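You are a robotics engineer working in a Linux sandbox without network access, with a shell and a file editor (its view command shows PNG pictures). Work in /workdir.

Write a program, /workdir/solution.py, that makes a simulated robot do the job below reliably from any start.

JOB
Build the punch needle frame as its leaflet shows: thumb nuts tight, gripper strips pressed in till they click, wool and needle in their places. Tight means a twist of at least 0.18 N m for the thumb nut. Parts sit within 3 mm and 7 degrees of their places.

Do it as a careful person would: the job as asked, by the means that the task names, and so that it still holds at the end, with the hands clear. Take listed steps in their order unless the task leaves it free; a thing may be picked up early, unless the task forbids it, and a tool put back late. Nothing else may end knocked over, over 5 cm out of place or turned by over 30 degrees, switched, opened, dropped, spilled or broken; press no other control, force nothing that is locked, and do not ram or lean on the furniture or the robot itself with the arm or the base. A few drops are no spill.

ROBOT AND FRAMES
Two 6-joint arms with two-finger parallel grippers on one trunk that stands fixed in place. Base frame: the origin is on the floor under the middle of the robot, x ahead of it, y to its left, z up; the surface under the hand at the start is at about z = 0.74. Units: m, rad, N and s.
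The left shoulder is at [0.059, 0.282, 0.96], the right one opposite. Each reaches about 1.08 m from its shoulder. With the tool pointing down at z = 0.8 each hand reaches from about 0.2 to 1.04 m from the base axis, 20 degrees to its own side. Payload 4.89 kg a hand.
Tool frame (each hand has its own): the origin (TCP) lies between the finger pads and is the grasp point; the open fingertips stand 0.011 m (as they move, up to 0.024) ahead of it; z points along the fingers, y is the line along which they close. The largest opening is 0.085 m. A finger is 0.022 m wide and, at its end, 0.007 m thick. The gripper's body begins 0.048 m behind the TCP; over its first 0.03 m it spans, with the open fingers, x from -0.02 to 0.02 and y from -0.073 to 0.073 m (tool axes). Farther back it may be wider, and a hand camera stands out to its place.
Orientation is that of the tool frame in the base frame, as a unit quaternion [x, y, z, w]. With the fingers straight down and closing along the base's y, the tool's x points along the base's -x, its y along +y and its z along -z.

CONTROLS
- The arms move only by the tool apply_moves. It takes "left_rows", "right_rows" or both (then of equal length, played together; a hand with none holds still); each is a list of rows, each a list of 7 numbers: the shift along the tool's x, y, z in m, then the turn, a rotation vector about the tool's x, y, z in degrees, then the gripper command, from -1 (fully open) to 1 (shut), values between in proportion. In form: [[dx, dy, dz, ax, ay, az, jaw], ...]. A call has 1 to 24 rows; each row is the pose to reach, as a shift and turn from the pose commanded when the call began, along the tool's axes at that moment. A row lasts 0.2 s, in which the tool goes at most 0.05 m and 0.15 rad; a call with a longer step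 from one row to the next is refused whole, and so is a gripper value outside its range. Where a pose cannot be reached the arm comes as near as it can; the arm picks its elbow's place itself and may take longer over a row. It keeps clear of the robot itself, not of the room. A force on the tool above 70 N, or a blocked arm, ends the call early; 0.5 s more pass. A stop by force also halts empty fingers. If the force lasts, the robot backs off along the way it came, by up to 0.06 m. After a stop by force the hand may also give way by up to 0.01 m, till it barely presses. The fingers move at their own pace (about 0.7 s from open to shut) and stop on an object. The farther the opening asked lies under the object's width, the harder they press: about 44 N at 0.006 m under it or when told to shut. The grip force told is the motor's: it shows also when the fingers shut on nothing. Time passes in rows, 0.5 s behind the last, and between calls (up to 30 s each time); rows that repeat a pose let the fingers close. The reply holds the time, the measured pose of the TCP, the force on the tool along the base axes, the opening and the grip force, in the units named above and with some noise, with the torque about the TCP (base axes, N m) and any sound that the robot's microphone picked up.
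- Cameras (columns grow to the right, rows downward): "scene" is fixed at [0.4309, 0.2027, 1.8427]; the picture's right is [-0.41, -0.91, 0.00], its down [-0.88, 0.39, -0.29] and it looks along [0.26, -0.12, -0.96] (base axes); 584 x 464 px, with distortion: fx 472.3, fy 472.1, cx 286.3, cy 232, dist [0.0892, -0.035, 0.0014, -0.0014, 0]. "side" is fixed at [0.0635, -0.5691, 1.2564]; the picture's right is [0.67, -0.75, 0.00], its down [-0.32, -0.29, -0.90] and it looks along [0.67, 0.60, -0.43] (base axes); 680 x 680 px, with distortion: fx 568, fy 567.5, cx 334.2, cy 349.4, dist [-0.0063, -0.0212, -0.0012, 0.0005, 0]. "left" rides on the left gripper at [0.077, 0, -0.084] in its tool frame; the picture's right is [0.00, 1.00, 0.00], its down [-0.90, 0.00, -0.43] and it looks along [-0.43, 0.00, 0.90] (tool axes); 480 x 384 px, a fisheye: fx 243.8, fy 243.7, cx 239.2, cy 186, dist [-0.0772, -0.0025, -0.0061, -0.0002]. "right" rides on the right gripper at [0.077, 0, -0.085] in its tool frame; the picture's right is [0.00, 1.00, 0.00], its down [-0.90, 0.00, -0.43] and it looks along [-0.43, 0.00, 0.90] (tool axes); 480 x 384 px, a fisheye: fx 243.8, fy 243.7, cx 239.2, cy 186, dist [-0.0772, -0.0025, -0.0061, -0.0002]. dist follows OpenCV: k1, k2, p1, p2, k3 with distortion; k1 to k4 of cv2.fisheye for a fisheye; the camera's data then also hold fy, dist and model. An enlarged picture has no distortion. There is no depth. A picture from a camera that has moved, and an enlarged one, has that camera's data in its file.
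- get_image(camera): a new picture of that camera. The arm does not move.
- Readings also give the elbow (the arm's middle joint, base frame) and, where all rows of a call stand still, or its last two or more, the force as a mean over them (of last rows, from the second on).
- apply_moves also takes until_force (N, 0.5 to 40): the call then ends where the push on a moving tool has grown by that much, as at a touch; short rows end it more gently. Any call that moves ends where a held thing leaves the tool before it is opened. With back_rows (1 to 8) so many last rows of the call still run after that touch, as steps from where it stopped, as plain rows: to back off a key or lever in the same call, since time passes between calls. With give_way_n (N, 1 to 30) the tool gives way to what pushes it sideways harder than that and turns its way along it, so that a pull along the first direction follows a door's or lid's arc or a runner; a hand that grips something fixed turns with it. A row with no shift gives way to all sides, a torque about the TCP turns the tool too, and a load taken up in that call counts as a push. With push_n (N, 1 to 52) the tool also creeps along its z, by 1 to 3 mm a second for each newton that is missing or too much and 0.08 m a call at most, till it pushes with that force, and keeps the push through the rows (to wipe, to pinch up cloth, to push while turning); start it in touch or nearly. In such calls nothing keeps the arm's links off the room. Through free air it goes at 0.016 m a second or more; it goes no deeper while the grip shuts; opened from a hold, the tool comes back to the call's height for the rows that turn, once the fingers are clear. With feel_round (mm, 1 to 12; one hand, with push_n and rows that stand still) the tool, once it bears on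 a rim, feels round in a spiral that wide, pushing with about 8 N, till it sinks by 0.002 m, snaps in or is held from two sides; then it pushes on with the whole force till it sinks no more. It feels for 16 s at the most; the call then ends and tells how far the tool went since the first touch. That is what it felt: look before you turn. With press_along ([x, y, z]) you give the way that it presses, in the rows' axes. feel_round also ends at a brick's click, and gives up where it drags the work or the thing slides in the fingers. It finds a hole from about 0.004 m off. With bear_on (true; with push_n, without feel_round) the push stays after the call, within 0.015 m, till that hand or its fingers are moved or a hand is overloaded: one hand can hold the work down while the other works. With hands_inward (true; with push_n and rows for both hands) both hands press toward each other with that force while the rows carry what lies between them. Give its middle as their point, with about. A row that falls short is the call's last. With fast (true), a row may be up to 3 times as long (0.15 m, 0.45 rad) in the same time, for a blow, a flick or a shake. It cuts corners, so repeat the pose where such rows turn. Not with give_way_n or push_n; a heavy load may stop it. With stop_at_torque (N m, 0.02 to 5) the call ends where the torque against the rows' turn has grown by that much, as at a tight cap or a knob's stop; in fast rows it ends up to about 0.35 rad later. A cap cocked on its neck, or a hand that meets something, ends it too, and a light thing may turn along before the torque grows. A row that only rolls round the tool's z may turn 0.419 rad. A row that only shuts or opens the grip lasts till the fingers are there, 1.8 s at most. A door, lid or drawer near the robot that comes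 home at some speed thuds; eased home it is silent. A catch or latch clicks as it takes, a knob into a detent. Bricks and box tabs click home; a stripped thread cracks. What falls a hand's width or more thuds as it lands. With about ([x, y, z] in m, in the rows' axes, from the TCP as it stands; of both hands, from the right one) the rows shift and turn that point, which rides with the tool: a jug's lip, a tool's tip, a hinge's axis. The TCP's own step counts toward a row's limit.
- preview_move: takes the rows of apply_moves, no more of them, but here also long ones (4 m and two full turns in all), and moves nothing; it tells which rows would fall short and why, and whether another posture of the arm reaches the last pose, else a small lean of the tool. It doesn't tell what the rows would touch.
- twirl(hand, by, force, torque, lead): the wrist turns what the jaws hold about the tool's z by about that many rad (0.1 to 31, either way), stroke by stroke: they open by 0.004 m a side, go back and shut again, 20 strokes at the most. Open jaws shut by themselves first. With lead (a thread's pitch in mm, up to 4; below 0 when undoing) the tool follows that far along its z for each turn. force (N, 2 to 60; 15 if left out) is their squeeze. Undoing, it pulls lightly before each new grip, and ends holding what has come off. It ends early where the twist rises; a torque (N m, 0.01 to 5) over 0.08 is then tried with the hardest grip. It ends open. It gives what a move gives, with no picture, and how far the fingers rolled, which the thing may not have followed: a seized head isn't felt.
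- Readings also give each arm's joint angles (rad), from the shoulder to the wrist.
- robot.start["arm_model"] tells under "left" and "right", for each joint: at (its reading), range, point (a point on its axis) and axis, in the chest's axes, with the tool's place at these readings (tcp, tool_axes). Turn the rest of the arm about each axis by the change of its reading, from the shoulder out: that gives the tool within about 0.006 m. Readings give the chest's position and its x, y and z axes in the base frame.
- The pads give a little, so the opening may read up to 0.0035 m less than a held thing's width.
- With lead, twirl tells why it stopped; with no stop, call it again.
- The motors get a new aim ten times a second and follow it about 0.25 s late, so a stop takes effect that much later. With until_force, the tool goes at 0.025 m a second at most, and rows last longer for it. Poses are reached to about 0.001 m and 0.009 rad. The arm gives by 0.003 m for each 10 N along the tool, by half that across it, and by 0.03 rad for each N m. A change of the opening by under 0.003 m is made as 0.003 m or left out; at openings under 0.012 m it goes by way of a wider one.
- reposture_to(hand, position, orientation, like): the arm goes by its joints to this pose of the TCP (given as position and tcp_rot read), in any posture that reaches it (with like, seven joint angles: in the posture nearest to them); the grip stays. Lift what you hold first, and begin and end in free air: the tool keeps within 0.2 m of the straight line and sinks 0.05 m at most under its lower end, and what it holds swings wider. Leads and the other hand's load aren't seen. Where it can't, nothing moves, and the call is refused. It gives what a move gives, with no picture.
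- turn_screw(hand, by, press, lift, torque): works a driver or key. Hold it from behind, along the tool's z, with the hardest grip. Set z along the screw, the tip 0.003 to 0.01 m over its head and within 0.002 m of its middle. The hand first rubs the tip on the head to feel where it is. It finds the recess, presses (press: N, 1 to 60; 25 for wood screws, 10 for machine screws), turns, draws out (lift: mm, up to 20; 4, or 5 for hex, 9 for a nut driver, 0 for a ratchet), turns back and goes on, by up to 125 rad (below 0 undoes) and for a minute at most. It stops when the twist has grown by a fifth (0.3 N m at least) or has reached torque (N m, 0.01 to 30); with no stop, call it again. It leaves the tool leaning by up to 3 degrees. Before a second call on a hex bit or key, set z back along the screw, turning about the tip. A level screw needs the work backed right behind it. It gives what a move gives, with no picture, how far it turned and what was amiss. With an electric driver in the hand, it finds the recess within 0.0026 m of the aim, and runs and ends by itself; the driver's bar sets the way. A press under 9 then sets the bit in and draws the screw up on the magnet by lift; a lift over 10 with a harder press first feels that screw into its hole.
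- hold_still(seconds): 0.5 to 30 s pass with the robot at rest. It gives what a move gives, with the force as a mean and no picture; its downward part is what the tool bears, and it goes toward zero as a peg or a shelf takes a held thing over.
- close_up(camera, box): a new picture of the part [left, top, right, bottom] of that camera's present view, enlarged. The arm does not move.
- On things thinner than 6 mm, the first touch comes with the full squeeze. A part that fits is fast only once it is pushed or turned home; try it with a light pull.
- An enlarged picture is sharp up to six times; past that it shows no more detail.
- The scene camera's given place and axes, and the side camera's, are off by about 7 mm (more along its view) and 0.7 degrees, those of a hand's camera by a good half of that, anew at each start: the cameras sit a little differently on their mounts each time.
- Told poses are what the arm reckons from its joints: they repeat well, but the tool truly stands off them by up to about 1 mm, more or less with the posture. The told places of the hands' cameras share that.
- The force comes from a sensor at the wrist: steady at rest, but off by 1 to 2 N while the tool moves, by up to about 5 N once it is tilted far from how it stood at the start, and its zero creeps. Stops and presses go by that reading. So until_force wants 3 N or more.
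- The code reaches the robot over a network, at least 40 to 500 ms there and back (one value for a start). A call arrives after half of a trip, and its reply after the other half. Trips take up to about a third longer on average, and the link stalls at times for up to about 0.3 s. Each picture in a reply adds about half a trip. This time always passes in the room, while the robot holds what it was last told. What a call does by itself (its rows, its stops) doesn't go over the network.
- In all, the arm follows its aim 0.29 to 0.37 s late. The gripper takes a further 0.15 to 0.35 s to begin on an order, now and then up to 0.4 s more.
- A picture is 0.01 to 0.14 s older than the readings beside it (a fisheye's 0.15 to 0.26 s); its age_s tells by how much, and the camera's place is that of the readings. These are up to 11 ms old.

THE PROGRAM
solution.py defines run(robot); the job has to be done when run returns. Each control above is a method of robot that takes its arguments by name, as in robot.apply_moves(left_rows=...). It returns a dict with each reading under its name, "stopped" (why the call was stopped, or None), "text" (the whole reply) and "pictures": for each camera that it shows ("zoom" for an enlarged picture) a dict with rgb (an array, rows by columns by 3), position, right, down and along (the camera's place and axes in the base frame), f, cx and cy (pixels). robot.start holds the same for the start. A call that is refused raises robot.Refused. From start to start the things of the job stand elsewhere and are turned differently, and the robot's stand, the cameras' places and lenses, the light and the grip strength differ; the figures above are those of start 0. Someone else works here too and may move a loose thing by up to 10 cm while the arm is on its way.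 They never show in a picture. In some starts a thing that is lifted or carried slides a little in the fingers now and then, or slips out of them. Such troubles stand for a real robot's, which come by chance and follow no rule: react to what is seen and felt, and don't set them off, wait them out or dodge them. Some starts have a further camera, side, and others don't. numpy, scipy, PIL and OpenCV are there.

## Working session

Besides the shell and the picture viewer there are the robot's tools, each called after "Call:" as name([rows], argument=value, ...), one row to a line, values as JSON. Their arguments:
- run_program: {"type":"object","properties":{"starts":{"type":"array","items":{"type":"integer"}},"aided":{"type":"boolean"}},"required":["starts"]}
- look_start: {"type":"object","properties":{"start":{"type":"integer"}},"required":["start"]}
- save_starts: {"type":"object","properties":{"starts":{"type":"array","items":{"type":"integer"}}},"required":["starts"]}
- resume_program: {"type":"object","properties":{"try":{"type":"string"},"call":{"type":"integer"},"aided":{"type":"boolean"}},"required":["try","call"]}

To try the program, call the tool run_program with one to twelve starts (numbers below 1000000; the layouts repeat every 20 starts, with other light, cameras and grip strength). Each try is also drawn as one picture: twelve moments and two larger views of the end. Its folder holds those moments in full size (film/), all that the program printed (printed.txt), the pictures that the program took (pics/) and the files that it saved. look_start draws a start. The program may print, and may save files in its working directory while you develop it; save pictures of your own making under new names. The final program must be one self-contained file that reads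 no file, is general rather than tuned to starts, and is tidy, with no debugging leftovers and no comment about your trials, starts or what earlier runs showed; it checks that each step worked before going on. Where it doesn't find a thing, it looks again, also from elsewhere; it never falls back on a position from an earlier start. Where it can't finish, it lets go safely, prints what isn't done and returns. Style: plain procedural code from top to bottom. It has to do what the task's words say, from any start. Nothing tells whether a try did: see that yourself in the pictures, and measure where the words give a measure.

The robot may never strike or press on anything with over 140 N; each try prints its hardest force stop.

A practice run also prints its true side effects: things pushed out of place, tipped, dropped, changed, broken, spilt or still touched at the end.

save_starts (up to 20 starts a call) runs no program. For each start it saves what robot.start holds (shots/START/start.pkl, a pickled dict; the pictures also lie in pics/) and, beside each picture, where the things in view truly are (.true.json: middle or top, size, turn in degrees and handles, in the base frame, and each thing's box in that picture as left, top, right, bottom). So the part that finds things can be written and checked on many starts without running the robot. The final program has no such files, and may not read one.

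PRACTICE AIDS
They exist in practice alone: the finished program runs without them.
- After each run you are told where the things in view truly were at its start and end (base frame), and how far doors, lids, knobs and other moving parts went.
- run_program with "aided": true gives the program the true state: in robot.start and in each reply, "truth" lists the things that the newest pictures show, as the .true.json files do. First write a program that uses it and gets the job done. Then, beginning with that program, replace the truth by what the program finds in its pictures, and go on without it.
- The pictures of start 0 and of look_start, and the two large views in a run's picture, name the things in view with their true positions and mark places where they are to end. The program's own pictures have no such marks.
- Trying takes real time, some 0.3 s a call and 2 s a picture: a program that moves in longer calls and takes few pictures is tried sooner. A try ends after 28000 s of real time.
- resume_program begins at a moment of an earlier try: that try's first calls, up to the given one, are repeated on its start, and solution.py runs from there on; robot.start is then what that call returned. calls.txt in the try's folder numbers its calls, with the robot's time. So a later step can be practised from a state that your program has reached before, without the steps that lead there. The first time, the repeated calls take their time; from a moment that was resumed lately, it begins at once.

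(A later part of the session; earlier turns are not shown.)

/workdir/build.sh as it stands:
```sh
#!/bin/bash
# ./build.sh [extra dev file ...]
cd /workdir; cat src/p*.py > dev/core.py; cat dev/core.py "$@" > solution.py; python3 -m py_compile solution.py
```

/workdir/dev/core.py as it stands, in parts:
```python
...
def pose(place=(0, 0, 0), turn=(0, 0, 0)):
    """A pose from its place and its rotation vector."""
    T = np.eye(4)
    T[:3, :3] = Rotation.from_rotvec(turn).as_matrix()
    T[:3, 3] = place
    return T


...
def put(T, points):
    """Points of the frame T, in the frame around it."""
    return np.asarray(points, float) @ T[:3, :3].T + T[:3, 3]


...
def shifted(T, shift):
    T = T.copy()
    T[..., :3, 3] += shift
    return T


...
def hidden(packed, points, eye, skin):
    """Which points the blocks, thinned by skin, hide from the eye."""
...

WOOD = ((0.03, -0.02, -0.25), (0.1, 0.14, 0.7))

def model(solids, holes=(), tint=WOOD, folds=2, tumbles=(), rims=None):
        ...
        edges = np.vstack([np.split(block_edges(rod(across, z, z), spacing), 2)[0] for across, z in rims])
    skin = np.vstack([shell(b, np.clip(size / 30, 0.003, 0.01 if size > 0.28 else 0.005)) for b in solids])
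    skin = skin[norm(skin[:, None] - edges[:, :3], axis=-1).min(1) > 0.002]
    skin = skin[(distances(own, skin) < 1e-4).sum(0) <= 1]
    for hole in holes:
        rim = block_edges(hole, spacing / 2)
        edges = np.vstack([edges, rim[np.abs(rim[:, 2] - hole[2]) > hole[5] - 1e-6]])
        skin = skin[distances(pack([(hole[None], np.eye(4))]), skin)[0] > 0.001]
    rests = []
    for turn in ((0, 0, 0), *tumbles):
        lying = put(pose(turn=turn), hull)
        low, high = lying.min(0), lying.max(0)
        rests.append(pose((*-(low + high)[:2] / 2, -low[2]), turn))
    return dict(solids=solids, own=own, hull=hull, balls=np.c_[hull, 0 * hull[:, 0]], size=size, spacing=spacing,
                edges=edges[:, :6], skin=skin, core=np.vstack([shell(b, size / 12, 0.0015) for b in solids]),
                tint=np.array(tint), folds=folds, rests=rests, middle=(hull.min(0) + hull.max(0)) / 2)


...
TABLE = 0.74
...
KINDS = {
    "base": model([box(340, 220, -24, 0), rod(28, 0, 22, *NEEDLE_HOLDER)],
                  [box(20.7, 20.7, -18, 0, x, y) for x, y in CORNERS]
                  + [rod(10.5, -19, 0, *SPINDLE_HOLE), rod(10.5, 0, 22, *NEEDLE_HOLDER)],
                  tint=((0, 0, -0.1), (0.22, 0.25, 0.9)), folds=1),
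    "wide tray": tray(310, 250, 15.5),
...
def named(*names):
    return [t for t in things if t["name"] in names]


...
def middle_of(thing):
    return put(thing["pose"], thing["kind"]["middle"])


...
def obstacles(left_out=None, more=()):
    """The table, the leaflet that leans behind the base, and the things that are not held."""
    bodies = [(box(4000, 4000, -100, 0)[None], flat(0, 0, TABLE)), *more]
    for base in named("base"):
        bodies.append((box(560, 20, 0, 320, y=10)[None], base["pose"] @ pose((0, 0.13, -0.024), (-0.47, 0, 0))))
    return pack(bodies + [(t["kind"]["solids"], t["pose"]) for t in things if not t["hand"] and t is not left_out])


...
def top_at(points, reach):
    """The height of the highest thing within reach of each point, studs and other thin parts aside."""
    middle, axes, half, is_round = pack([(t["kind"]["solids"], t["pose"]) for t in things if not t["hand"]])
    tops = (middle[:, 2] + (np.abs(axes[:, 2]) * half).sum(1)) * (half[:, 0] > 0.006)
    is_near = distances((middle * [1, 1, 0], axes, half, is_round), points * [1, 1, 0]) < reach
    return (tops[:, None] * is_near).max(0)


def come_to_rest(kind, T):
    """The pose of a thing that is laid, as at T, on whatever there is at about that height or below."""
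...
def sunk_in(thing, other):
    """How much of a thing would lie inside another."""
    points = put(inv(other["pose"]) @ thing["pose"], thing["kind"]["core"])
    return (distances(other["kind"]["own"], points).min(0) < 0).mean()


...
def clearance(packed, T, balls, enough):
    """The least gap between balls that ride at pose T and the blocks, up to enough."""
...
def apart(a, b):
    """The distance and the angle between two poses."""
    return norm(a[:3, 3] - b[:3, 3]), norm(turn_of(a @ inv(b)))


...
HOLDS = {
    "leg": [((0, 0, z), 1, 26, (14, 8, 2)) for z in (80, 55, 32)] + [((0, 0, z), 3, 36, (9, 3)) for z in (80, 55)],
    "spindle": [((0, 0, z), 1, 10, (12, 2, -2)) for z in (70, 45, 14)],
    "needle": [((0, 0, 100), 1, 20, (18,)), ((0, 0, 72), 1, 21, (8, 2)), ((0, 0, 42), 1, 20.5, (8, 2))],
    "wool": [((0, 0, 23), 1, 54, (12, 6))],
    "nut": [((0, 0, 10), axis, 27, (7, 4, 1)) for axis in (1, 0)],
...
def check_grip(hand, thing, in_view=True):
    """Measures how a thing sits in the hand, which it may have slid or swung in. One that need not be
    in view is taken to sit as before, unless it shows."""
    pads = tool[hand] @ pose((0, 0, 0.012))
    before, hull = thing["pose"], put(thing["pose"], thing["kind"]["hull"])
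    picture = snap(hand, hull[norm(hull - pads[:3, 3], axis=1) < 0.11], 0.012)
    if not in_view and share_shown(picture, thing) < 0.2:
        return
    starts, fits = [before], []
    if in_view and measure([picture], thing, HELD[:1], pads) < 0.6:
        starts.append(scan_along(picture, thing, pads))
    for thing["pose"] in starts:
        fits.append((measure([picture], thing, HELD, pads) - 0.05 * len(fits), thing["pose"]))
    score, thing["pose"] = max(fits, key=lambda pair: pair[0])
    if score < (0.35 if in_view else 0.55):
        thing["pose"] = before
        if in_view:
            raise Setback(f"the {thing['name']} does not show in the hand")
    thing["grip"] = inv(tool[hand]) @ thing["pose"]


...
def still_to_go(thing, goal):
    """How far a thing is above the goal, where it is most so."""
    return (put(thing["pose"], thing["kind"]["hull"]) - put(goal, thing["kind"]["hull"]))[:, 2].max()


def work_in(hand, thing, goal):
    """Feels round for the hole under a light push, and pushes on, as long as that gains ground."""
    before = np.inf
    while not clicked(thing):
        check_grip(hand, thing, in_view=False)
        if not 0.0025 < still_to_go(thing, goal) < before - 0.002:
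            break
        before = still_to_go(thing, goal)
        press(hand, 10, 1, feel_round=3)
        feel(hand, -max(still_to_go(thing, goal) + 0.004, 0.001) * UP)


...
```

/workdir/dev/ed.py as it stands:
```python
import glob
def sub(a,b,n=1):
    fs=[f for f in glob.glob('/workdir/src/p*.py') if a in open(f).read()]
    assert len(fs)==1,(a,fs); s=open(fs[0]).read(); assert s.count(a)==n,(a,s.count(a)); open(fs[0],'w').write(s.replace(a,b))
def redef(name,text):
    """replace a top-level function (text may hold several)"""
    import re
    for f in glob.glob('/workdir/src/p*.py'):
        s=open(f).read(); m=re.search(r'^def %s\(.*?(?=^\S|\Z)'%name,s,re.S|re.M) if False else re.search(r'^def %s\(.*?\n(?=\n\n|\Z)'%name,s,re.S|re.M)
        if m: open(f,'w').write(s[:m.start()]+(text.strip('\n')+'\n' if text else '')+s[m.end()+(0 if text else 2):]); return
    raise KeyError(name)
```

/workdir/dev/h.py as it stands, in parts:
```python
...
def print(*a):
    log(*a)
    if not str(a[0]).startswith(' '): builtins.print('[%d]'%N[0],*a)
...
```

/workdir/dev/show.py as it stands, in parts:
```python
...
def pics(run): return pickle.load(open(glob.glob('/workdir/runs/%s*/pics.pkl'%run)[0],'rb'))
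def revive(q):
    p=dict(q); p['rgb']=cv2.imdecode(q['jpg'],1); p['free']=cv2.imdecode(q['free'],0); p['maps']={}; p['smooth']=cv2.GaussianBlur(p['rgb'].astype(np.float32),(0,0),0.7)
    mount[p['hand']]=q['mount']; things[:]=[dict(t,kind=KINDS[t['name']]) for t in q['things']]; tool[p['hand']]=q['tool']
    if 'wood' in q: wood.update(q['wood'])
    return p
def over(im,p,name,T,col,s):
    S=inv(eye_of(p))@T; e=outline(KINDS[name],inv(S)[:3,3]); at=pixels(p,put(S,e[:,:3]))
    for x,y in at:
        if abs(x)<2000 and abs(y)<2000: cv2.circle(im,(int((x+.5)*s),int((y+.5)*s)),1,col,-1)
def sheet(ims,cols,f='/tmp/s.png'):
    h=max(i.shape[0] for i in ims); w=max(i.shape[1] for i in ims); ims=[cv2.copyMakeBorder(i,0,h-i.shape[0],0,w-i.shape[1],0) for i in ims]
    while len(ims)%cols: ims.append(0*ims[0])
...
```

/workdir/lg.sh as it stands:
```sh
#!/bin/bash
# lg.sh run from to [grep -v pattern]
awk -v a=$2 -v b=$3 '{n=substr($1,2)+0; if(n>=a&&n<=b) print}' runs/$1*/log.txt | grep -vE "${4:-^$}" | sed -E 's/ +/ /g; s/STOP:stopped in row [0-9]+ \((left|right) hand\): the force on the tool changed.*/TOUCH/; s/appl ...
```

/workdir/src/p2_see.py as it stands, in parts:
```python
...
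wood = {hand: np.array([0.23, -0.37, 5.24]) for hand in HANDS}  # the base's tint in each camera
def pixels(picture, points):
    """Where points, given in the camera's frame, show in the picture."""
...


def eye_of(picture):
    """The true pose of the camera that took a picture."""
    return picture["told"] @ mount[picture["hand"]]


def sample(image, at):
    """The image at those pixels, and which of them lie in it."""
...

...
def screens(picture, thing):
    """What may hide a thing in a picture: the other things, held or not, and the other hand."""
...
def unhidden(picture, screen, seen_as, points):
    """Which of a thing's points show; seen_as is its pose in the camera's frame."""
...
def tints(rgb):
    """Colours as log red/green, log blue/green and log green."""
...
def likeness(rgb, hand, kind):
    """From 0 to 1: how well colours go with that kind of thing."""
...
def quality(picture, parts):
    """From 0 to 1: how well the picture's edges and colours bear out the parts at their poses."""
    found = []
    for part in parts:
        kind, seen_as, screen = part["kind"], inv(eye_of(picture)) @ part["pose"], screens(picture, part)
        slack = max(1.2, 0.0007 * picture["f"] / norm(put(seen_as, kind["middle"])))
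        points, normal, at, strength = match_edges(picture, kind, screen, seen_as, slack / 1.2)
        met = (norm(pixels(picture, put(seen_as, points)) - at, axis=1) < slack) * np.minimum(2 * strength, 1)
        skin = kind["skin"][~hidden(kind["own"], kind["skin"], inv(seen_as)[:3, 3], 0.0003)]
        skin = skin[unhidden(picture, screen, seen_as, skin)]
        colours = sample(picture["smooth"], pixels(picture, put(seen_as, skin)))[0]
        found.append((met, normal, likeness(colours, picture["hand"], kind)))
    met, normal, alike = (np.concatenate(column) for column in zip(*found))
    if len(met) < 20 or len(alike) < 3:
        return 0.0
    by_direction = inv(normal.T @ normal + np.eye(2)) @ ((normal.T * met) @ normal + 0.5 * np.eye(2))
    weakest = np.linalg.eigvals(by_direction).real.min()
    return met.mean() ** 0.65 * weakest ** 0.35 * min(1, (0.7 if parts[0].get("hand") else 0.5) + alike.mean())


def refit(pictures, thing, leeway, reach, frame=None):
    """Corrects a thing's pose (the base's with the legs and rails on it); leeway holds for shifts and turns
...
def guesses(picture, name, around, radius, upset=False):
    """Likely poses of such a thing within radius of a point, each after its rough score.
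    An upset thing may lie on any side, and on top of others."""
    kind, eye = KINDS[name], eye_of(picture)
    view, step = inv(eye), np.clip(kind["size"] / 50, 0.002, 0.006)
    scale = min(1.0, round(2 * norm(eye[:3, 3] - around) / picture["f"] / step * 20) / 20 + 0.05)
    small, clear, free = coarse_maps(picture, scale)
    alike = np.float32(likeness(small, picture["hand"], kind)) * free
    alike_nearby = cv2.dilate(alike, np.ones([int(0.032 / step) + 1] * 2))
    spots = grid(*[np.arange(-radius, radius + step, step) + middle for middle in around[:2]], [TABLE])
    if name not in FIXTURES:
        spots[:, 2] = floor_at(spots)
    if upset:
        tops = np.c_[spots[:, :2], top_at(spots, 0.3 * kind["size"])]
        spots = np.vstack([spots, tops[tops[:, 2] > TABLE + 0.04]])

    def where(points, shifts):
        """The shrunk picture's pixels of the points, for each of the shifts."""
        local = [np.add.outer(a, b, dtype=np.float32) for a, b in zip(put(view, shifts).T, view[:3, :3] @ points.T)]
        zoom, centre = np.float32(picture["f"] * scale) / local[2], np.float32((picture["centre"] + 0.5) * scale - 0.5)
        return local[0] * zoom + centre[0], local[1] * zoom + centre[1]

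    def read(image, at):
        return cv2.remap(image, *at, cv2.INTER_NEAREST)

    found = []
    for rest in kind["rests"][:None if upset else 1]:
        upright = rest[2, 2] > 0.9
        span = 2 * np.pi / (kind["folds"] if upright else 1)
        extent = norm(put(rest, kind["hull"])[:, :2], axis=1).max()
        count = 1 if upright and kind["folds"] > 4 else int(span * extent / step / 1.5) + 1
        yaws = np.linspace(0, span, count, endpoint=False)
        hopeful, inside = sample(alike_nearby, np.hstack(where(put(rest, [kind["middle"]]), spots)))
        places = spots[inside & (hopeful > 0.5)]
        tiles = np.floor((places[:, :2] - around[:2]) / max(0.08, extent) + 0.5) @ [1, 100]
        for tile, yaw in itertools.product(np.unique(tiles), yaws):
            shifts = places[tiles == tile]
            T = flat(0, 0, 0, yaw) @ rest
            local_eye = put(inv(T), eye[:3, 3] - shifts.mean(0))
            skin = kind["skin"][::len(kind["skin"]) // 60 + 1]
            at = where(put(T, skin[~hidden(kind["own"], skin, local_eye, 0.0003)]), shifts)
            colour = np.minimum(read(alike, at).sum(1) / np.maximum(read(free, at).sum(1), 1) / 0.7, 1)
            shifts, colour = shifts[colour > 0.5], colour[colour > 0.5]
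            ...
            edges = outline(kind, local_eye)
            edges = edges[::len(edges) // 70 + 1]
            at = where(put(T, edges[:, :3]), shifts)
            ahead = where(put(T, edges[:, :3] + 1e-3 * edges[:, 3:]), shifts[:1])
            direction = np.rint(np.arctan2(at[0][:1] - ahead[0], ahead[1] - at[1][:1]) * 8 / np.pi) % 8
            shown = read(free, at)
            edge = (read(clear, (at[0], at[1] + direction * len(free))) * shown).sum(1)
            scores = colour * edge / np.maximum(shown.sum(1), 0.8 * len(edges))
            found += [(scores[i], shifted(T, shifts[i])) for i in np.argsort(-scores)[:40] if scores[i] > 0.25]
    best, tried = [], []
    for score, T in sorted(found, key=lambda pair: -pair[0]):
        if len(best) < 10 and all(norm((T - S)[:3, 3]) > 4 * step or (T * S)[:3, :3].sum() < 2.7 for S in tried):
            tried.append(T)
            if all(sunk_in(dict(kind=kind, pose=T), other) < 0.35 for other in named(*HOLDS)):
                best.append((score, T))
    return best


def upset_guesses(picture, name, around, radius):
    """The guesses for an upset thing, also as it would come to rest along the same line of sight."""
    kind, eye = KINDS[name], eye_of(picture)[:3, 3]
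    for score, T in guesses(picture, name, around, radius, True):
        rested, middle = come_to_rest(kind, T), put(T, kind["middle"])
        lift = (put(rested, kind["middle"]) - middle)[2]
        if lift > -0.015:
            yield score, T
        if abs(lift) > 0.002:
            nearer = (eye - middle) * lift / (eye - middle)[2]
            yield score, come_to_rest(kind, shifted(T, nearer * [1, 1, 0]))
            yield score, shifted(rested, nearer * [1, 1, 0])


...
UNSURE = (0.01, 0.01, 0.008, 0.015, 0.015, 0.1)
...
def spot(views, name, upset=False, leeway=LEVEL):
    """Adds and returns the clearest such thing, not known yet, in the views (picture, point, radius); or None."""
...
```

View /tmp/s.png

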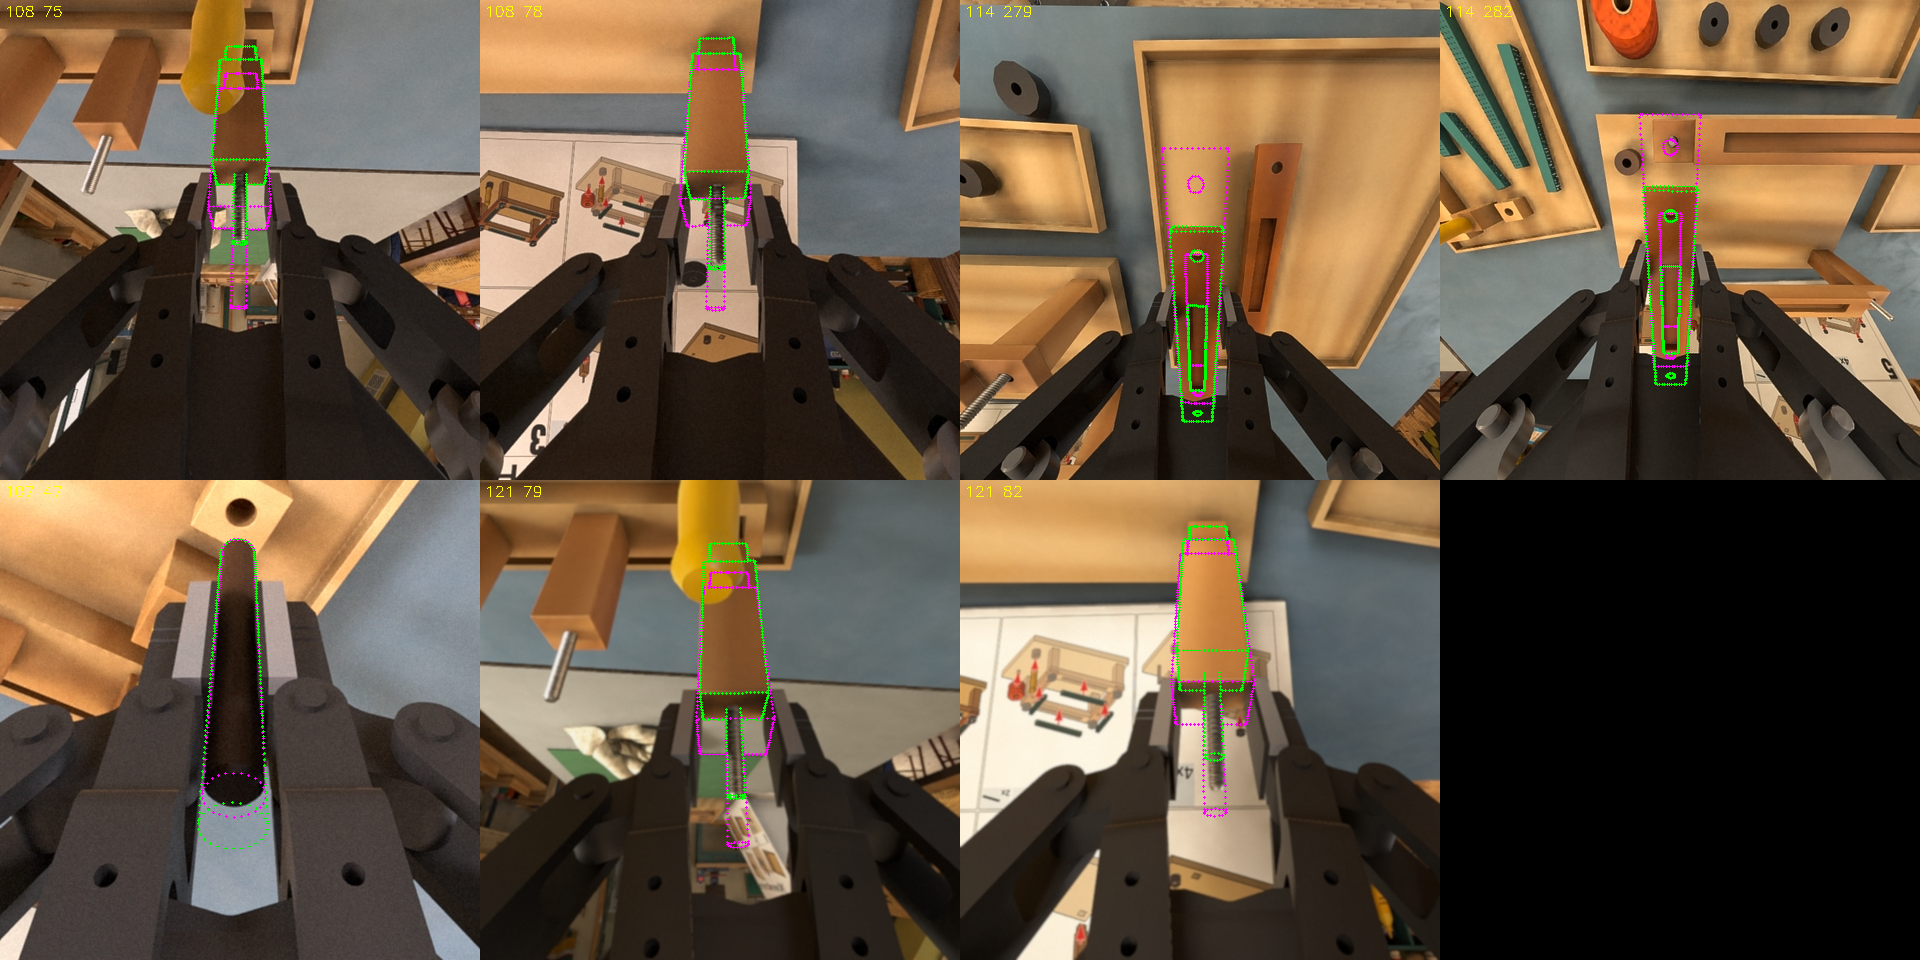

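```bash
cd /workdir && python3 - <<'E'
import sys; sys.path.insert(0,'dev')
from ed import *
sub("- 0.05 * len(fits)","- 0.08 * len(fits)")
sub('''    """Feels round for the hole under a light push, and pushes on, as long as that gains ground."""''','''    """Feels round for the hole under a light push, and pushes on, as long as that gains ground
    and the thing does not swing away in the fingers."""''')
sub("        if not 0.0025 < still_to_go(thing, goal) < before - 0.002:","        if not 0.0025 < still_to_go(thing, goal) < before - 0.002 or apart(thing[\"pose\"], goal)[1] > 0.2:")
E
./build.sh; W=150 ./lg.sh 028_start114 308 380 'relocate|trim' | cut -c1-140; python3 - <<'E'
import sys; sys.path.insert(0,'dev')
from show import *
P=pics('028_start114'); print([(q['n'],q['by']) for q in P if 298<q['n']<380])
E
```

```text
[308] == 7 short rail
[312] fit examine short rail 0.17 d [-0.8 0.3 -0.2] [ 0 0 -17] at [856.7 78. 838.7] 
[312] fit examine short rail 0.20 d [-1.3 -0.2 -3.9] [ -2 15 -13] at [856.1 77.4 835. ] 
[326] fit examine short rail 0.16 d [-1.5 -0.6 0. ] [ 0 0 -27] at [916.6 63.3 818.6] 
[326] fit examine short rail 0.24 d [-2.6 -0.7 -0.4] [-17 -30 -25] at [915.4 63.2 818.3] 
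[332] fit examine short rail 0.29 d [1.6 1.5 0.2] [ 0 0 25] at [888.8 58.1 779.2] 
[332] fit examine short rail 0.34 d [2.3 5.5 3.4] [-85 14 78] at [890. 62.1 783.2] 
[340] fit examine short rail 0.23 d [-3.3 -1.6 -0. ] [ 0 0 -5] at [853.6 66.6 808.2] 
[340] fit examine short rail 0.32 d [ 0.3 1.5 -7. ] [ -46 -47 -249] at [854.8 69.6 801.6] 
[347] fit examine short rail 0.06 d [-1.1 -0. -0.2] [ 0 0 -29] at [996.5 211.4 754.8] 
[347] fit examine short rail 0.14 d [ 6.6 -3.8 6.1] [-12 -95 20] at [1004.2 207.1 760.2] 
[354] fit examine short rail 0.19 d [-8.5 -4. -0.7] [ 0 0 -23] at [830.1 70. 822.7] 
[354] fit examine short rail 0.24 d [11.4 -0.2 3.3] [-26 -53 26] at [850.5 73.7 827. ] 
[362] fit examine short rail 0.12 d [-0.9 0.5 0. ] [ 0 0 -19] at [859.7 72.1 805.7] 
[362] fit examine short rail 0.13 d [-0.9 -0.7 1.3] [ 2 4 -39] at [859.7 70.9 807. ] 
[366] fit examine short rail 0.88 d [ 0.2 0.7 -0.3] [0 0 0] at [748.5 474.7 745.6] 
[366] plan short rail left cost 0.01 lean 0 open 42 grasp [-0. 0. 30.4] 0s
[369] fit take_hold short rail 0.98 d [ 0.2 0.2 -0.1] [0 0 2] at [748.6 474.8 745.9] 
[372] . left {'until_force': 5.0} p [748.8 475.1 776.2] F [0.0, 0.8, 0.2] M [-0.12, -0.04, 0.02] w 42.2 g 0 
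[373] closed w 30.1 g 35 [-0.3, 0.5, 0.3]
[374] . left {'until_force': 8} p [748.9 474.9 826.2] F [0.2, 0.2, -1.5] M [-0.03, -0.01, -0.02] w 30.1 g 34 
[375] fit check_grip short rail 0.94 d [0.1 0.7 0. ] [0 0 1] at [748.9 475.6 795.8] 
[378] fit check_grip short rail 0.98 d [-0.1 0.2 0. ] [0 0 0] at [856.1 78.6 884.1] 
[379] fit check_base base 0.78 d [ 1.2 0.1 -0. ] [0 0 1] at [857.6 161.6 764. ] 
[(300, 'look<regroup'), (303, 'look<check_trays'), (306, 'look<check_trays'), (308, 'look<check_trays'), (310, 'picture_of<two_views'), (312, 'picture_of<two_views'), (315, 'look<check_trays'), (318, 'look<check_trays'), (320, 'look<check_trays'), (322, 'look<hunt'), (324, 'picture_of<two_views'), (326, 'picture_of<two_views'), (328, 'look<hunt'), (330, 'picture_of<two_views'), (332, 'picture_of<two_views'), (335, 'look<hunt'), (338, 'picture_of<two_views'), (340, 'picture_of<two_views'), (342, 'look<hunt'), (344, 'picture_of<two_views'), (347, 'picture_of<two_views'), (350, 'look<hunt'), (352, 'picture_of<two_views'), (354, 'picture_of<two_views'), (357, 'look<hunt'), (360, 'picture_of<two_views'), (362, 'picture_of<two_views'), (364, 'picture_of<two_views'), (366, 'picture_of<two_views'), (369, 'picture_of<take_hold'), (375, 'check_grip<carry'), (378, 'check_grip<take_aim'), (379, 'take_aim<lower')]
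```

```bash
cd /workdir && python3 dev/show.py 028_start114 310 312 322 328 335 350 -r; cat dev/t34.py; ls runs | sed 's/_start.*//' | uniq -c | tail -12; cat dev/x_drop.py
```

```text
import sys,time; sys.path.insert(0,'/workdir/dev')
from show import *
ims=[]
for s,n,name in ((82,448,'nut'),(83,374,'short rail'),(87,1333,'nut'),(91,389,'short rail'),(92,425,'short rail'),(94,1241,'needle'),(95,105,'spindle'),(98,640,'nut'),(99,317,'leg')):
    P=pics('025_start%d'%s); q=min([q for q in P if 'hunt' in q['by'] and 'look' in q['by']],key=lambda q:abs(q['n']-n)); p=revive(q); im=p['rgb'].copy()
    E=eye_of(p); d=E[:3,:3]@np.r_[(240-p['centre'])/p['f'],1]; pt=E[:3,3]+d*(TABLE-E[2,3])/d[2]
    t=time.time(); th=spot([(p,pt,0.19)],name,True)
    if th: over(im,p,name,th['pose'],(0,255,0),1)
    print(s,name,th and (round(quality(p,[th]),2),middle_of(th).round(4)),'%.0fs'%(time.time()-t))
    cv2.putText(im,'%d:%d'%(s,q['n']),(4,16),0,0.6,(255,255,0),2); ims.append(im)
sheet(ims,3)
      1 017
      1 018
      4 019
     12 020
     12 021
      2 022
      1 023
      1 024
     12 025
     12 026
      1 027
     12 028
import random
INJ=dict(plan=None,rng=None,last=None)
_carry=carry
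def carry(thing,way):
    if INJ['rng'] is None: INJ['rng']=random.Random(int(named('base')[0]['pose'][0,3]*1e7))
    r=INJ['rng']; again=INJ['last']==thing['name']
    INJ['plan']=(1 if r.random()<0.3 else 2, r.random()) if r.random()<(0.1 if again else PDROP) else None
    INJ['last']=None
    try: return _carry(thing,way)
    finally: INJ['plan']=None
_call2=call
def call(control,**a):
    h='left' if 'left_rows' in a else 'right'; load=held_by(h)
    if control=='apply_moves' and INJ['plan'] and load and len(a[h+'_rows'])>3:
        k,u=INJ['plan']; INJ['plan']=(k-1,u) if k>1 else None
        if k==1:
            R=a[h+'_rows']; i=len(R)-1 if 'until_force' in a else int(len(R)*(0.15+0.7*u))
            R=[list(r) for r in R[:i+3]]
            while len(R)<i+3: R.append(list(R[-1]))
            for r in R[i:]: r[6]=max(-1,1-2*(load['width']+0.016)/WIDEST)
            a[h+'_rows']=R[-24:] if len(R)>24 and False else R[:24]; INJ['last']=load['name']; log('  INJECT',load['name'],'lift' if 'until_force' in a else 'travel %d'%i)
    return _call2(control,**a)
def tighten(hand,nut): nut['hand']=None
_confirm=confirm
def confirm(hand,thing,felt):
    if thing['name']!='nut': return _confirm(hand,thing,felt)
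    print('   nut left',felt,np.array(misplacement(thing,thing['ideal']))*1e3)
PDROP=0.45
```

View /tmp/s.png

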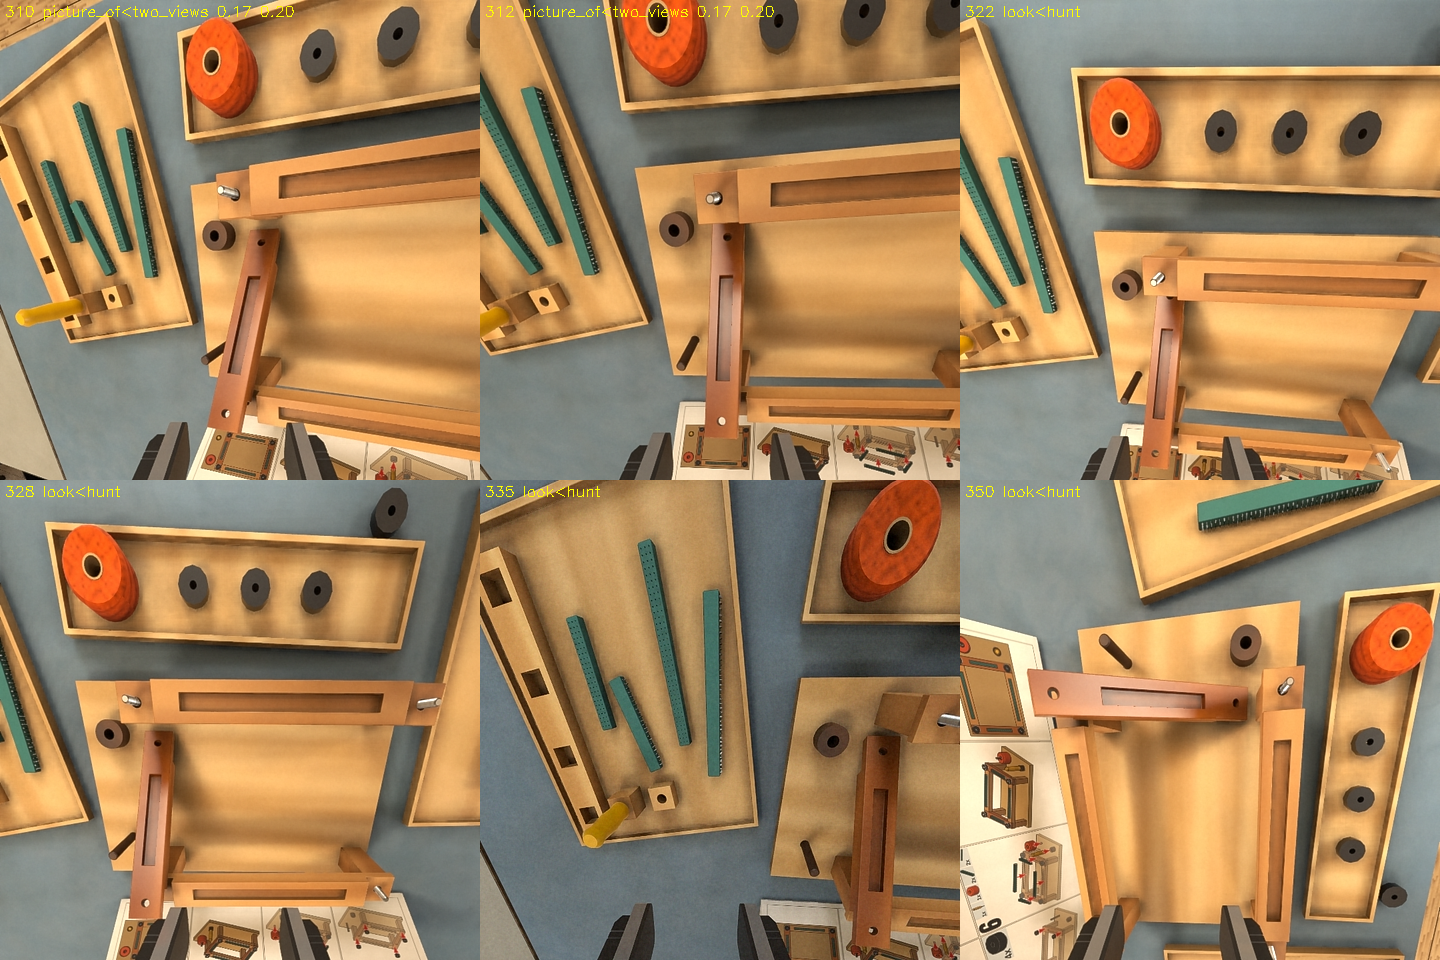

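```bash
cd /workdir && python3 - <<'E'
import sys; sys.path.insert(0,'dev')
from ed import *
sub('''    rests = []
    for turn in ((0, 0, 0), *tumbles):
        lying = put(pose(turn=turn), hull)
        low, high = lying.min(0), lying.max(0)
        rests.append(pose((*-(low + high)[:2] / 2, -low[2]), turn))
''','''    rests = [resting(hull, pose(turn=turn)) for turn in ((0, 0, 0), *tumbles)]
''')
sub('''WOOD = ((0.03''','''def resting(hull, T):
    """The pose T, shifted so that the hull's lowest point is on the floor and its middle over the origin."""
    low, high = put(T, hull).min(0), put(T, hull).max(0)
    return shifted(T, np.r_[-(low + high)[:2] / 2, -low[2]])


WOOD = ((0.03''')
sub('''    An upset thing may lie on any side, and on top of others."""''','''    An upset thing may lie on any side, and on top of others; a long one may lean on them."""''')
sub('''    found = []
    for rest in kind["rests"][:None if upset else 1]:
        upright = rest[2, 2] > 0.9
''','''    found, rests = [], kind["rests"][:None if upset else 1]
    slopes = (0.4, 0.65) if upset and kind["size"] > 0.15 else ()
    leaning = [resting(kind["hull"], pose(turn=(0, slope, 0)) @ rest) for slope in slopes for rest in rests]
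    for k, rest in enumerate(rests + leaning):
        upright = rest[2, 2] > 0.99
''')
sub('''        places = spots[inside & (hopeful > 0.5)]
''','''        places = spots[inside & (hopeful > 0.5) & (beside_tall | (k < len(rests)))]
''')
sub('''        spots = np.vstack([spots, tops[tops[:, 2] > TABLE + 0.04]])
''','''        spots = np.vstack([spots, tops[tops[:, 2] > TABLE + 0.04]])
    beside_tall = upset and (top_at(spots, 0.4 * kind["size"]) > spots[:, 2] + 0.06)
''')
sub('''        rested, middle = come_to_rest(kind, T), put(T, kind["middle"])
''','''        if kind["size"] > 0.15 and abs(T[2, 0]) > 0.3:
            upper = kind["balls"][put(T, kind["hull"])[:, 2] > put(T, kind["middle"])[2]]
            if clearance(obstacles(), T, upper, 0.015) < 0.015:
                yield score, T
            continue
        rested, middle = come_to_rest(kind, T), put(T, kind["middle"])
''')
E
./build.sh; cat > dev/t45.py <<'E'
import sys,time; sys.path.insert(0,'/workdir/dev')
from show import *
ims=[]; P=pics('028_start114'); name='short rail'
for n in (322,328,335,342,350,357):
    q=[q for q in P if q['n']==n][0]; p=revive(q); im=p['rgb'].copy()
    E=eye_of(p); d=E[:3,:3]@np.r_[(240-p['centre'])/p['f'],1]; pt=E[:3,3]+d*(TABLE-E[2,3])/d[2]
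    t=time.time(); G=guesses(p,name,pt,0.19,True); print([(round(float(s),2),round(float(T[2,0]),1),round(float(T[2,2]),1)) for s,T in G],'%.0fs'%(time.time()-t))
    t=time.time(); th=spot([(p,pt,0.19)],name,True)
    if th: over(im,p,name,th['pose'],(0,255,0),1)
    print(n,th and (round(quality(p,[th]),2),middle_of(th).round(4),th['pose'][2,:3].round(2)),'%.0fs'%(time.time()-t))
    cv2.putText(im,'%d'%(q['n']),(4,16),0,0.6,(255,255,0),2); ims.append(im)
sheet(ims,3)
E
python3 dev/t45.py
```

```text
[(0.65, 0.0, 0.0), (0.64, 0.0, 0.0), (0.64, -0.6, 0.0), (0.63, -0.6, 0.0), (0.62, -0.4, 0.0), (0.59, 0.0, 0.0), (0.58, 0.0, 0.0), (0.57, -0.6, 0.0), (0.56, -0.6, 0.0), (0.56, 0.0, 0.0)] 2s
322 (np.float64(0.58), array([0.9285, 0.076 , 0.8502]), array([-0.  ,  1.  , -0.03])) 7s
[(0.53, 0.0, 0.0), (0.51, 0.0, 0.0), (0.5, 0.0, 0.0), (0.49, -0.6, 0.0), (0.49, 0.0, 0.0), (0.48, -0.4, 0.0), (0.48, -0.4, 0.0), (0.47, 0.0, 0.0), (0.47, -0.6, 0.0), (0.46, 0.0, 0.0)] 2s
328 (np.float64(0.54), array([0.8608, 0.0731, 0.7789]), array([-0.,  1.,  0.])) 7s
[(0.84, -0.6, 0.8), (0.69, -0.4, 0.9), (0.69, -0.6, 0.8), (0.67, -0.4, 0.9), (0.66, -0.4, 0.9), (0.66, 0.0, 1.0), (0.65, -0.6, -0.8), (0.64, -0.4, 0.9), (0.64, -0.4, 0.9), (0.64, -0.6, 0.8)] 2s
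335 (np.float64(0.93), array([0.8774, 0.0749, 0.8239]), array([-0.6, -0. ,  0.8])) 6s
[(0.35, -0.6, 0.8), (0.35, -0.6, 0.8), (0.34, -0.4, 0.9), (0.33, -0.6, 0.0), (0.33, -0.4, 0.9), (0.33, -0.6, -0.8), (0.32, -0.4, 0.9), (0.31, -0.6, 0.8), (0.31, -0.6, 0.0), (0.31, -0.6, -0.8)] 2s
342 (np.float64(0.56), array([0.9772, 0.1751, 0.8003]), array([-0.6,  0.8, -0. ])) 5s
[(0.47, 0.0, 0.0), (0.47, 0.0, 0.0), (0.47, -0.4, 0.0), (0.45, 0.0, 0.0), (0.44, 0.0, -1.0), (0.44, -0.6, 0.8), (0.44, 0.0, 0.0), (0.43, -0.4, 0.0), (0.43, -0.6, 0.0), (0.43, -0.4, 0.0)] 2s
350 (np.float64(0.5), array([0.7616, 0.2437, 0.8216]), array([-0.39,  0.92, -0.  ])) 5s
[(0.32, 0.0, 0.0), (0.26, -0.6, 0.0)] 1s
357 None 1s
```

View /tmp/s.png

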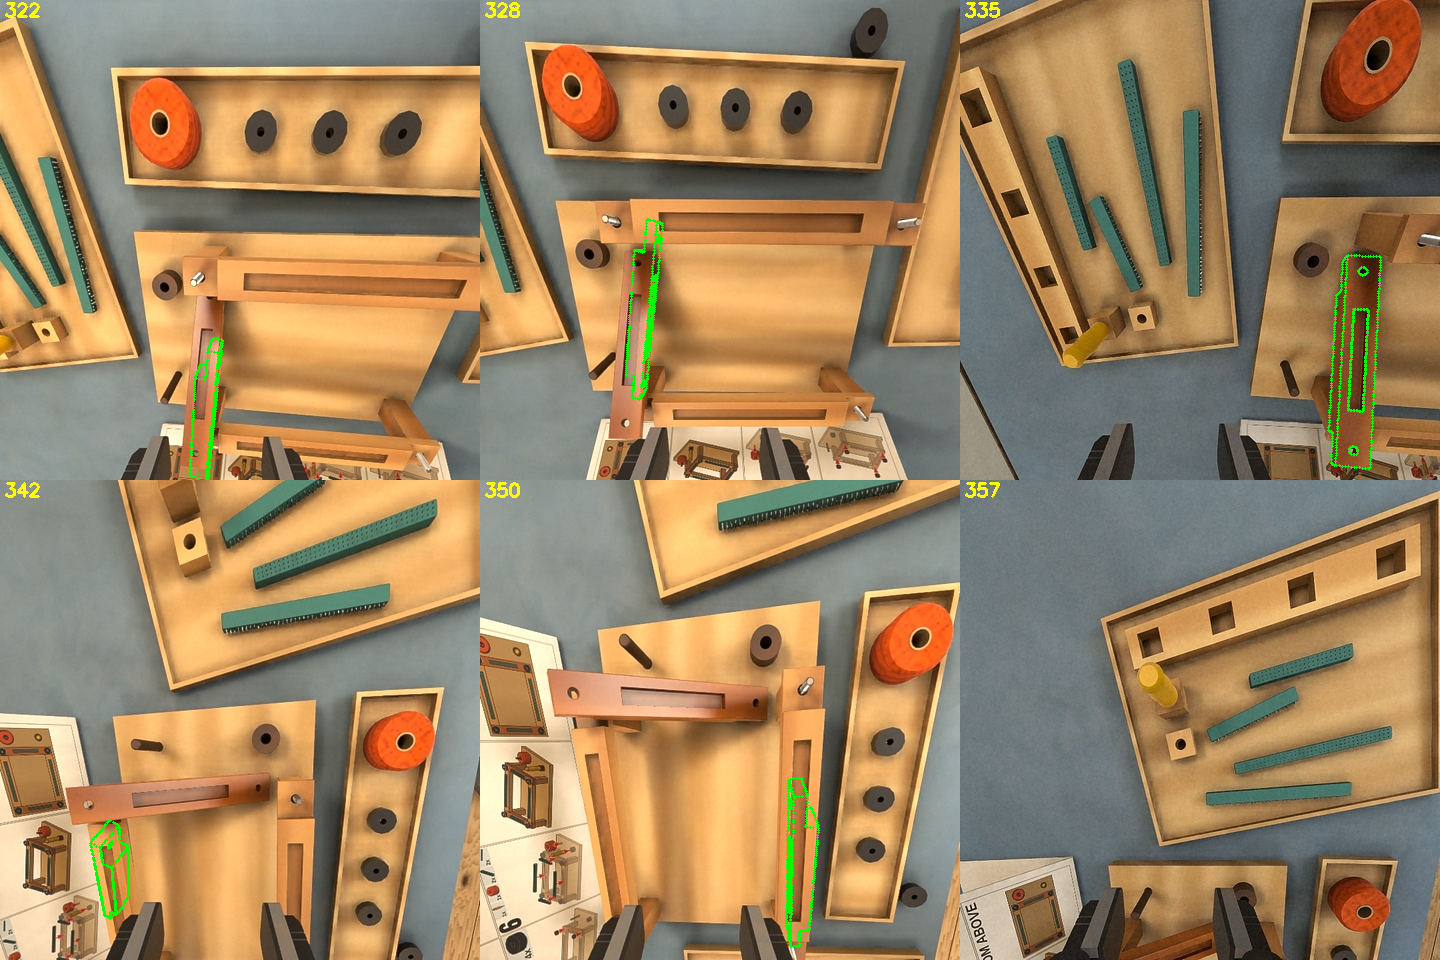

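```bash
cd /workdir && cat > dev/t46.py <<'E'
import sys,time; sys.path.insert(0,'/workdir/dev')
from show import *
P=pics('028_start114'); name='short rail'; kind=KINDS[name]
def centre(p):
    E=eye_of(p); d=E[:3,:3]@np.r_[(240-p['centre'])/p['f'],1]; return E[:3,3]+d*(TABLE-E[2,3])/d[2]
p=revive([q for q in P if q['n']==335][0]); T=spot([(p,centre(p),0.19)],name,True)['pose']; pickle.dump(T,open('/tmp/T114.pkl','wb'))
for n in (310,312,322,328,335,342,350):
    p=revive([q for q in P if q['n']==n][0]); t=dict(name=name,kind=kind,pose=T); s=refit([p],t,UNSURE,0.003)
    S=inv(eye_of(p))@t['pose']; skin=kind['skin'][~hidden(kind['own'],kind['skin'],inv(S)[:3,3],0.0003)]; skin=skin[unhidden(p,screens(p,t),S,skin)]
    c=sample(p['smooth'],pixels(p,put(S,skin)))[0]
    print(n,p['hand'],'q %.2f alike %.2f'%(s,likeness(c,p['hand'],kind).mean()),np.percentile(tints(c)-wood[p['hand']],[15,50,85],axis=0).round(2).tolist())
print(kind['tint'])
E
python3 dev/t46.py
```

```text
310 left q 0.84 alike 0.60 [[0.16, -0.38, -0.9], [0.28, -0.18, -0.72], [0.35, 0.12, -0.25]]
312 left q 0.77 alike 0.53 [[0.16, -0.12, -0.73], [0.2, -0.02, -0.53], [0.23, 0.11, -0.36]]
322 left q 0.87 alike 0.50 [[0.07, -0.15, -0.62], [0.22, -0.01, -0.37], [0.26, 0.23, -0.09]]
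328 left q 0.85 alike 0.44 [[0.08, -0.3, -0.8], [0.2, 0.1, -0.46], [0.31, 0.23, -0.13]]
335 right q 0.93 alike 0.90 [[0.26, -0.35, -0.9], [0.29, -0.18, -0.7], [0.35, -0.07, -0.53]]
342 left q 0.62 alike 0.20 [[0.07, -0.07, -0.62], [0.14, 0.05, -0.25], [0.26, 0.22, -0.15]]
350 left q 0.76 alike 0.38 [[0.0, -0.21, -0.72], [0.16, 0.11, -0.33], [0.26, 0.27, 0.05]]
[[ 0.31 -0.22 -0.75]
 [ 0.11  0.22  0.6 ]]
```

```bash
cd /workdir && python3 - <<'E'
import sys; sys.path.insert(0,'dev')
from ed import *
sub('''            found += [(scores[i], shifted(T, shifts[i])) for i in np.argsort(-scores)[:40] if scores[i] > 0.25]
    best, tried = [], []
    for score, T in sorted(found, key=lambda pair: -pair[0]):
        if len(best) < 10 and all(norm((T - S)[:3, 3]) > 4 * step or (T * S)[:3, :3].sum() < 2.7 for S in tried):
            tried.append(T)
            if all(sunk_in(dict(kind=kind, pose=T), other) < 0.35 for other in named(*HOLDS)):
                best.append((score, T))
    return best
''','''            found += [(scores[i], k, shifted(T, shifts[i])) for i in np.argsort(-scores)[:40] if scores[i] > 0.25]
    best, tried, sides = [], [], []
    for score, k, T in sorted(found, key=lambda entry: -entry[0]):
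        wanted = len(best) < 10 or sides.count(k) < 2
        if wanted and all(norm((T - S)[:3, 3]) > 4 * step or (T * S)[:3, :3].sum() < 2.9 for S in tried):
            tried.append(T)
            if all(sunk_in(dict(kind=kind, pose=T), other) < 0.35 for other in named(*HOLDS)):
                best.append((score, T))
                sides.append(k)
    return best
''')
E
sed -i 's/sum() < 2.9 for S in tried/sum() < 2.7 for S in tried/' src/p2_see.py; ./build.sh; python3 dev/t45.py
```

```text
[(0.65, 0.0, 0.0), (0.64, 0.0, 0.0), (0.64, -0.6, 0.0), (0.63, -0.6, 0.0), (0.62, -0.4, 0.0), (0.59, 0.0, 0.0), (0.58, 0.0, 0.0), (0.57, -0.6, 0.0), (0.56, -0.6, 0.0), (0.56, 0.0, 0.0), (0.55, -0.6, -0.8), (0.52, -0.4, 0.0), (0.52, -0.6, -0.8), (0.5, -0.6, 0.8), (0.49, -0.4, 0.9), (0.47, -0.4, -0.9), (0.46, 0.0, 1.0), (0.45, -0.4, 0.9), (0.45, 0.0, -1.0), (0.43, -0.6, 0.8), (0.43, -0.4, -0.9), (0.42, 0.0, -1.0), (0.39, 0.0, 1.0)] 2s
322 (np.float64(0.58), array([0.9285, 0.076 , 0.8502]), array([-0.  ,  1.  , -0.03])) 8s
[(0.53, 0.0, 0.0), (0.51, 0.0, 0.0), (0.5, 0.0, 0.0), (0.49, -0.6, 0.0), (0.49, 0.0, 0.0), (0.48, -0.4, 0.0), (0.48, -0.4, 0.0), (0.47, 0.0, 0.0), (0.47, -0.6, 0.0), (0.46, 0.0, 0.0), (0.45, -0.6, 0.8), (0.44, 0.0, -1.0), (0.43, -0.6, 0.8), (0.39, -0.4, 0.9), (0.39, -0.6, -0.8), (0.39, -0.6, -0.8), (0.38, 0.0, -1.0), (0.36, -0.4, 0.9), (0.34, 0.0, 1.0), (0.34, -0.4, -0.9), (0.33, 0.0, 1.0), (0.33, -0.4, -0.9)] 2s
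328 (np.float64(0.54), array([0.8608, 0.0731, 0.7789]), array([-0.,  1.,  0.])) 8s
[(0.84, -0.6, 0.8), (0.69, -0.4, 0.9), (0.69, -0.6, 0.8), (0.67, -0.4, 0.9), (0.66, -0.4, 0.9), (0.66, 0.0, 1.0), (0.65, -0.6, -0.8), (0.64, -0.4, 0.9), (0.64, -0.4, 0.9), (0.64, -0.6, 0.8), (0.63, -0.6, -0.8), (0.62, 0.0, 0.0), (0.6, -0.4, 0.0), (0.6, 0.0, 1.0), (0.6, -0.6, 0.0), (0.6, -0.4, 0.0), (0.59, -0.4, -0.9), (0.58, 0.0, 0.0), (0.58, -0.6, 0.0), (0.57, -0.4, -0.9), (0.55, 0.0, -1.0), (0.54, 0.0, -1.0)] 2s
335 (np.float64(0.93), array([0.8774, 0.0749, 0.8239]), array([-0.6, -0. ,  0.8])) 7s
[(0.35, -0.6, 0.8), (0.35, -0.6, 0.8), (0.34, -0.4, 0.9), (0.33, -0.6, 0.0), (0.33, -0.4, 0.9), (0.33, -0.6, -0.8), (0.32, -0.4, 0.9), (0.31, -0.6, 0.8), (0.31, -0.6, 0.0), (0.31, -0.6, -0.8), (0.31, 0.0, 0.0), (0.31, -0.4, -0.9), (0.3, 0.0, 1.0), (0.29, 0.0, 0.0), (0.28, -0.4, 0.0), (0.28, -0.4, 0.0), (0.26, 0.0, -1.0), (0.26, -0.4, -0.9)] 1s
342 (np.float64(0.74), array([0.9832, 0.1883, 0.7921]), array([-0.39,  0.92, -0.  ])) 6s
[(0.47, 0.0, 0.0), (0.47, 0.0, 0.0), (0.47, -0.4, 0.0), (0.45, 0.0, 0.0), (0.44, 0.0, -1.0), (0.44, -0.6, 0.8), (0.44, 0.0, 0.0), (0.43, -0.4, 0.0), (0.43, -0.6, 0.0), (0.43, -0.4, 0.0), (0.41, -0.4, 0.9), (0.41, -0.6, 0.8), (0.39, -0.4, 0.9), (0.39, -0.6, 0.0), (0.39, 0.0, -1.0), (0.39, 0.0, 1.0), (0.37, -0.4, -0.9), (0.37, 0.0, 1.0), (0.35, -0.6, -0.8), (0.34, -0.6, -0.8), (0.32, -0.4, -0.9)] 2s
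350 (np.float64(0.5), array([0.7616, 0.2437, 0.8216]), array([-0.39,  0.92, -0.  ])) 7s
[(0.32, 0.0, 0.0), (0.26, -0.6, 0.0)] 1s
357 None 1s
```

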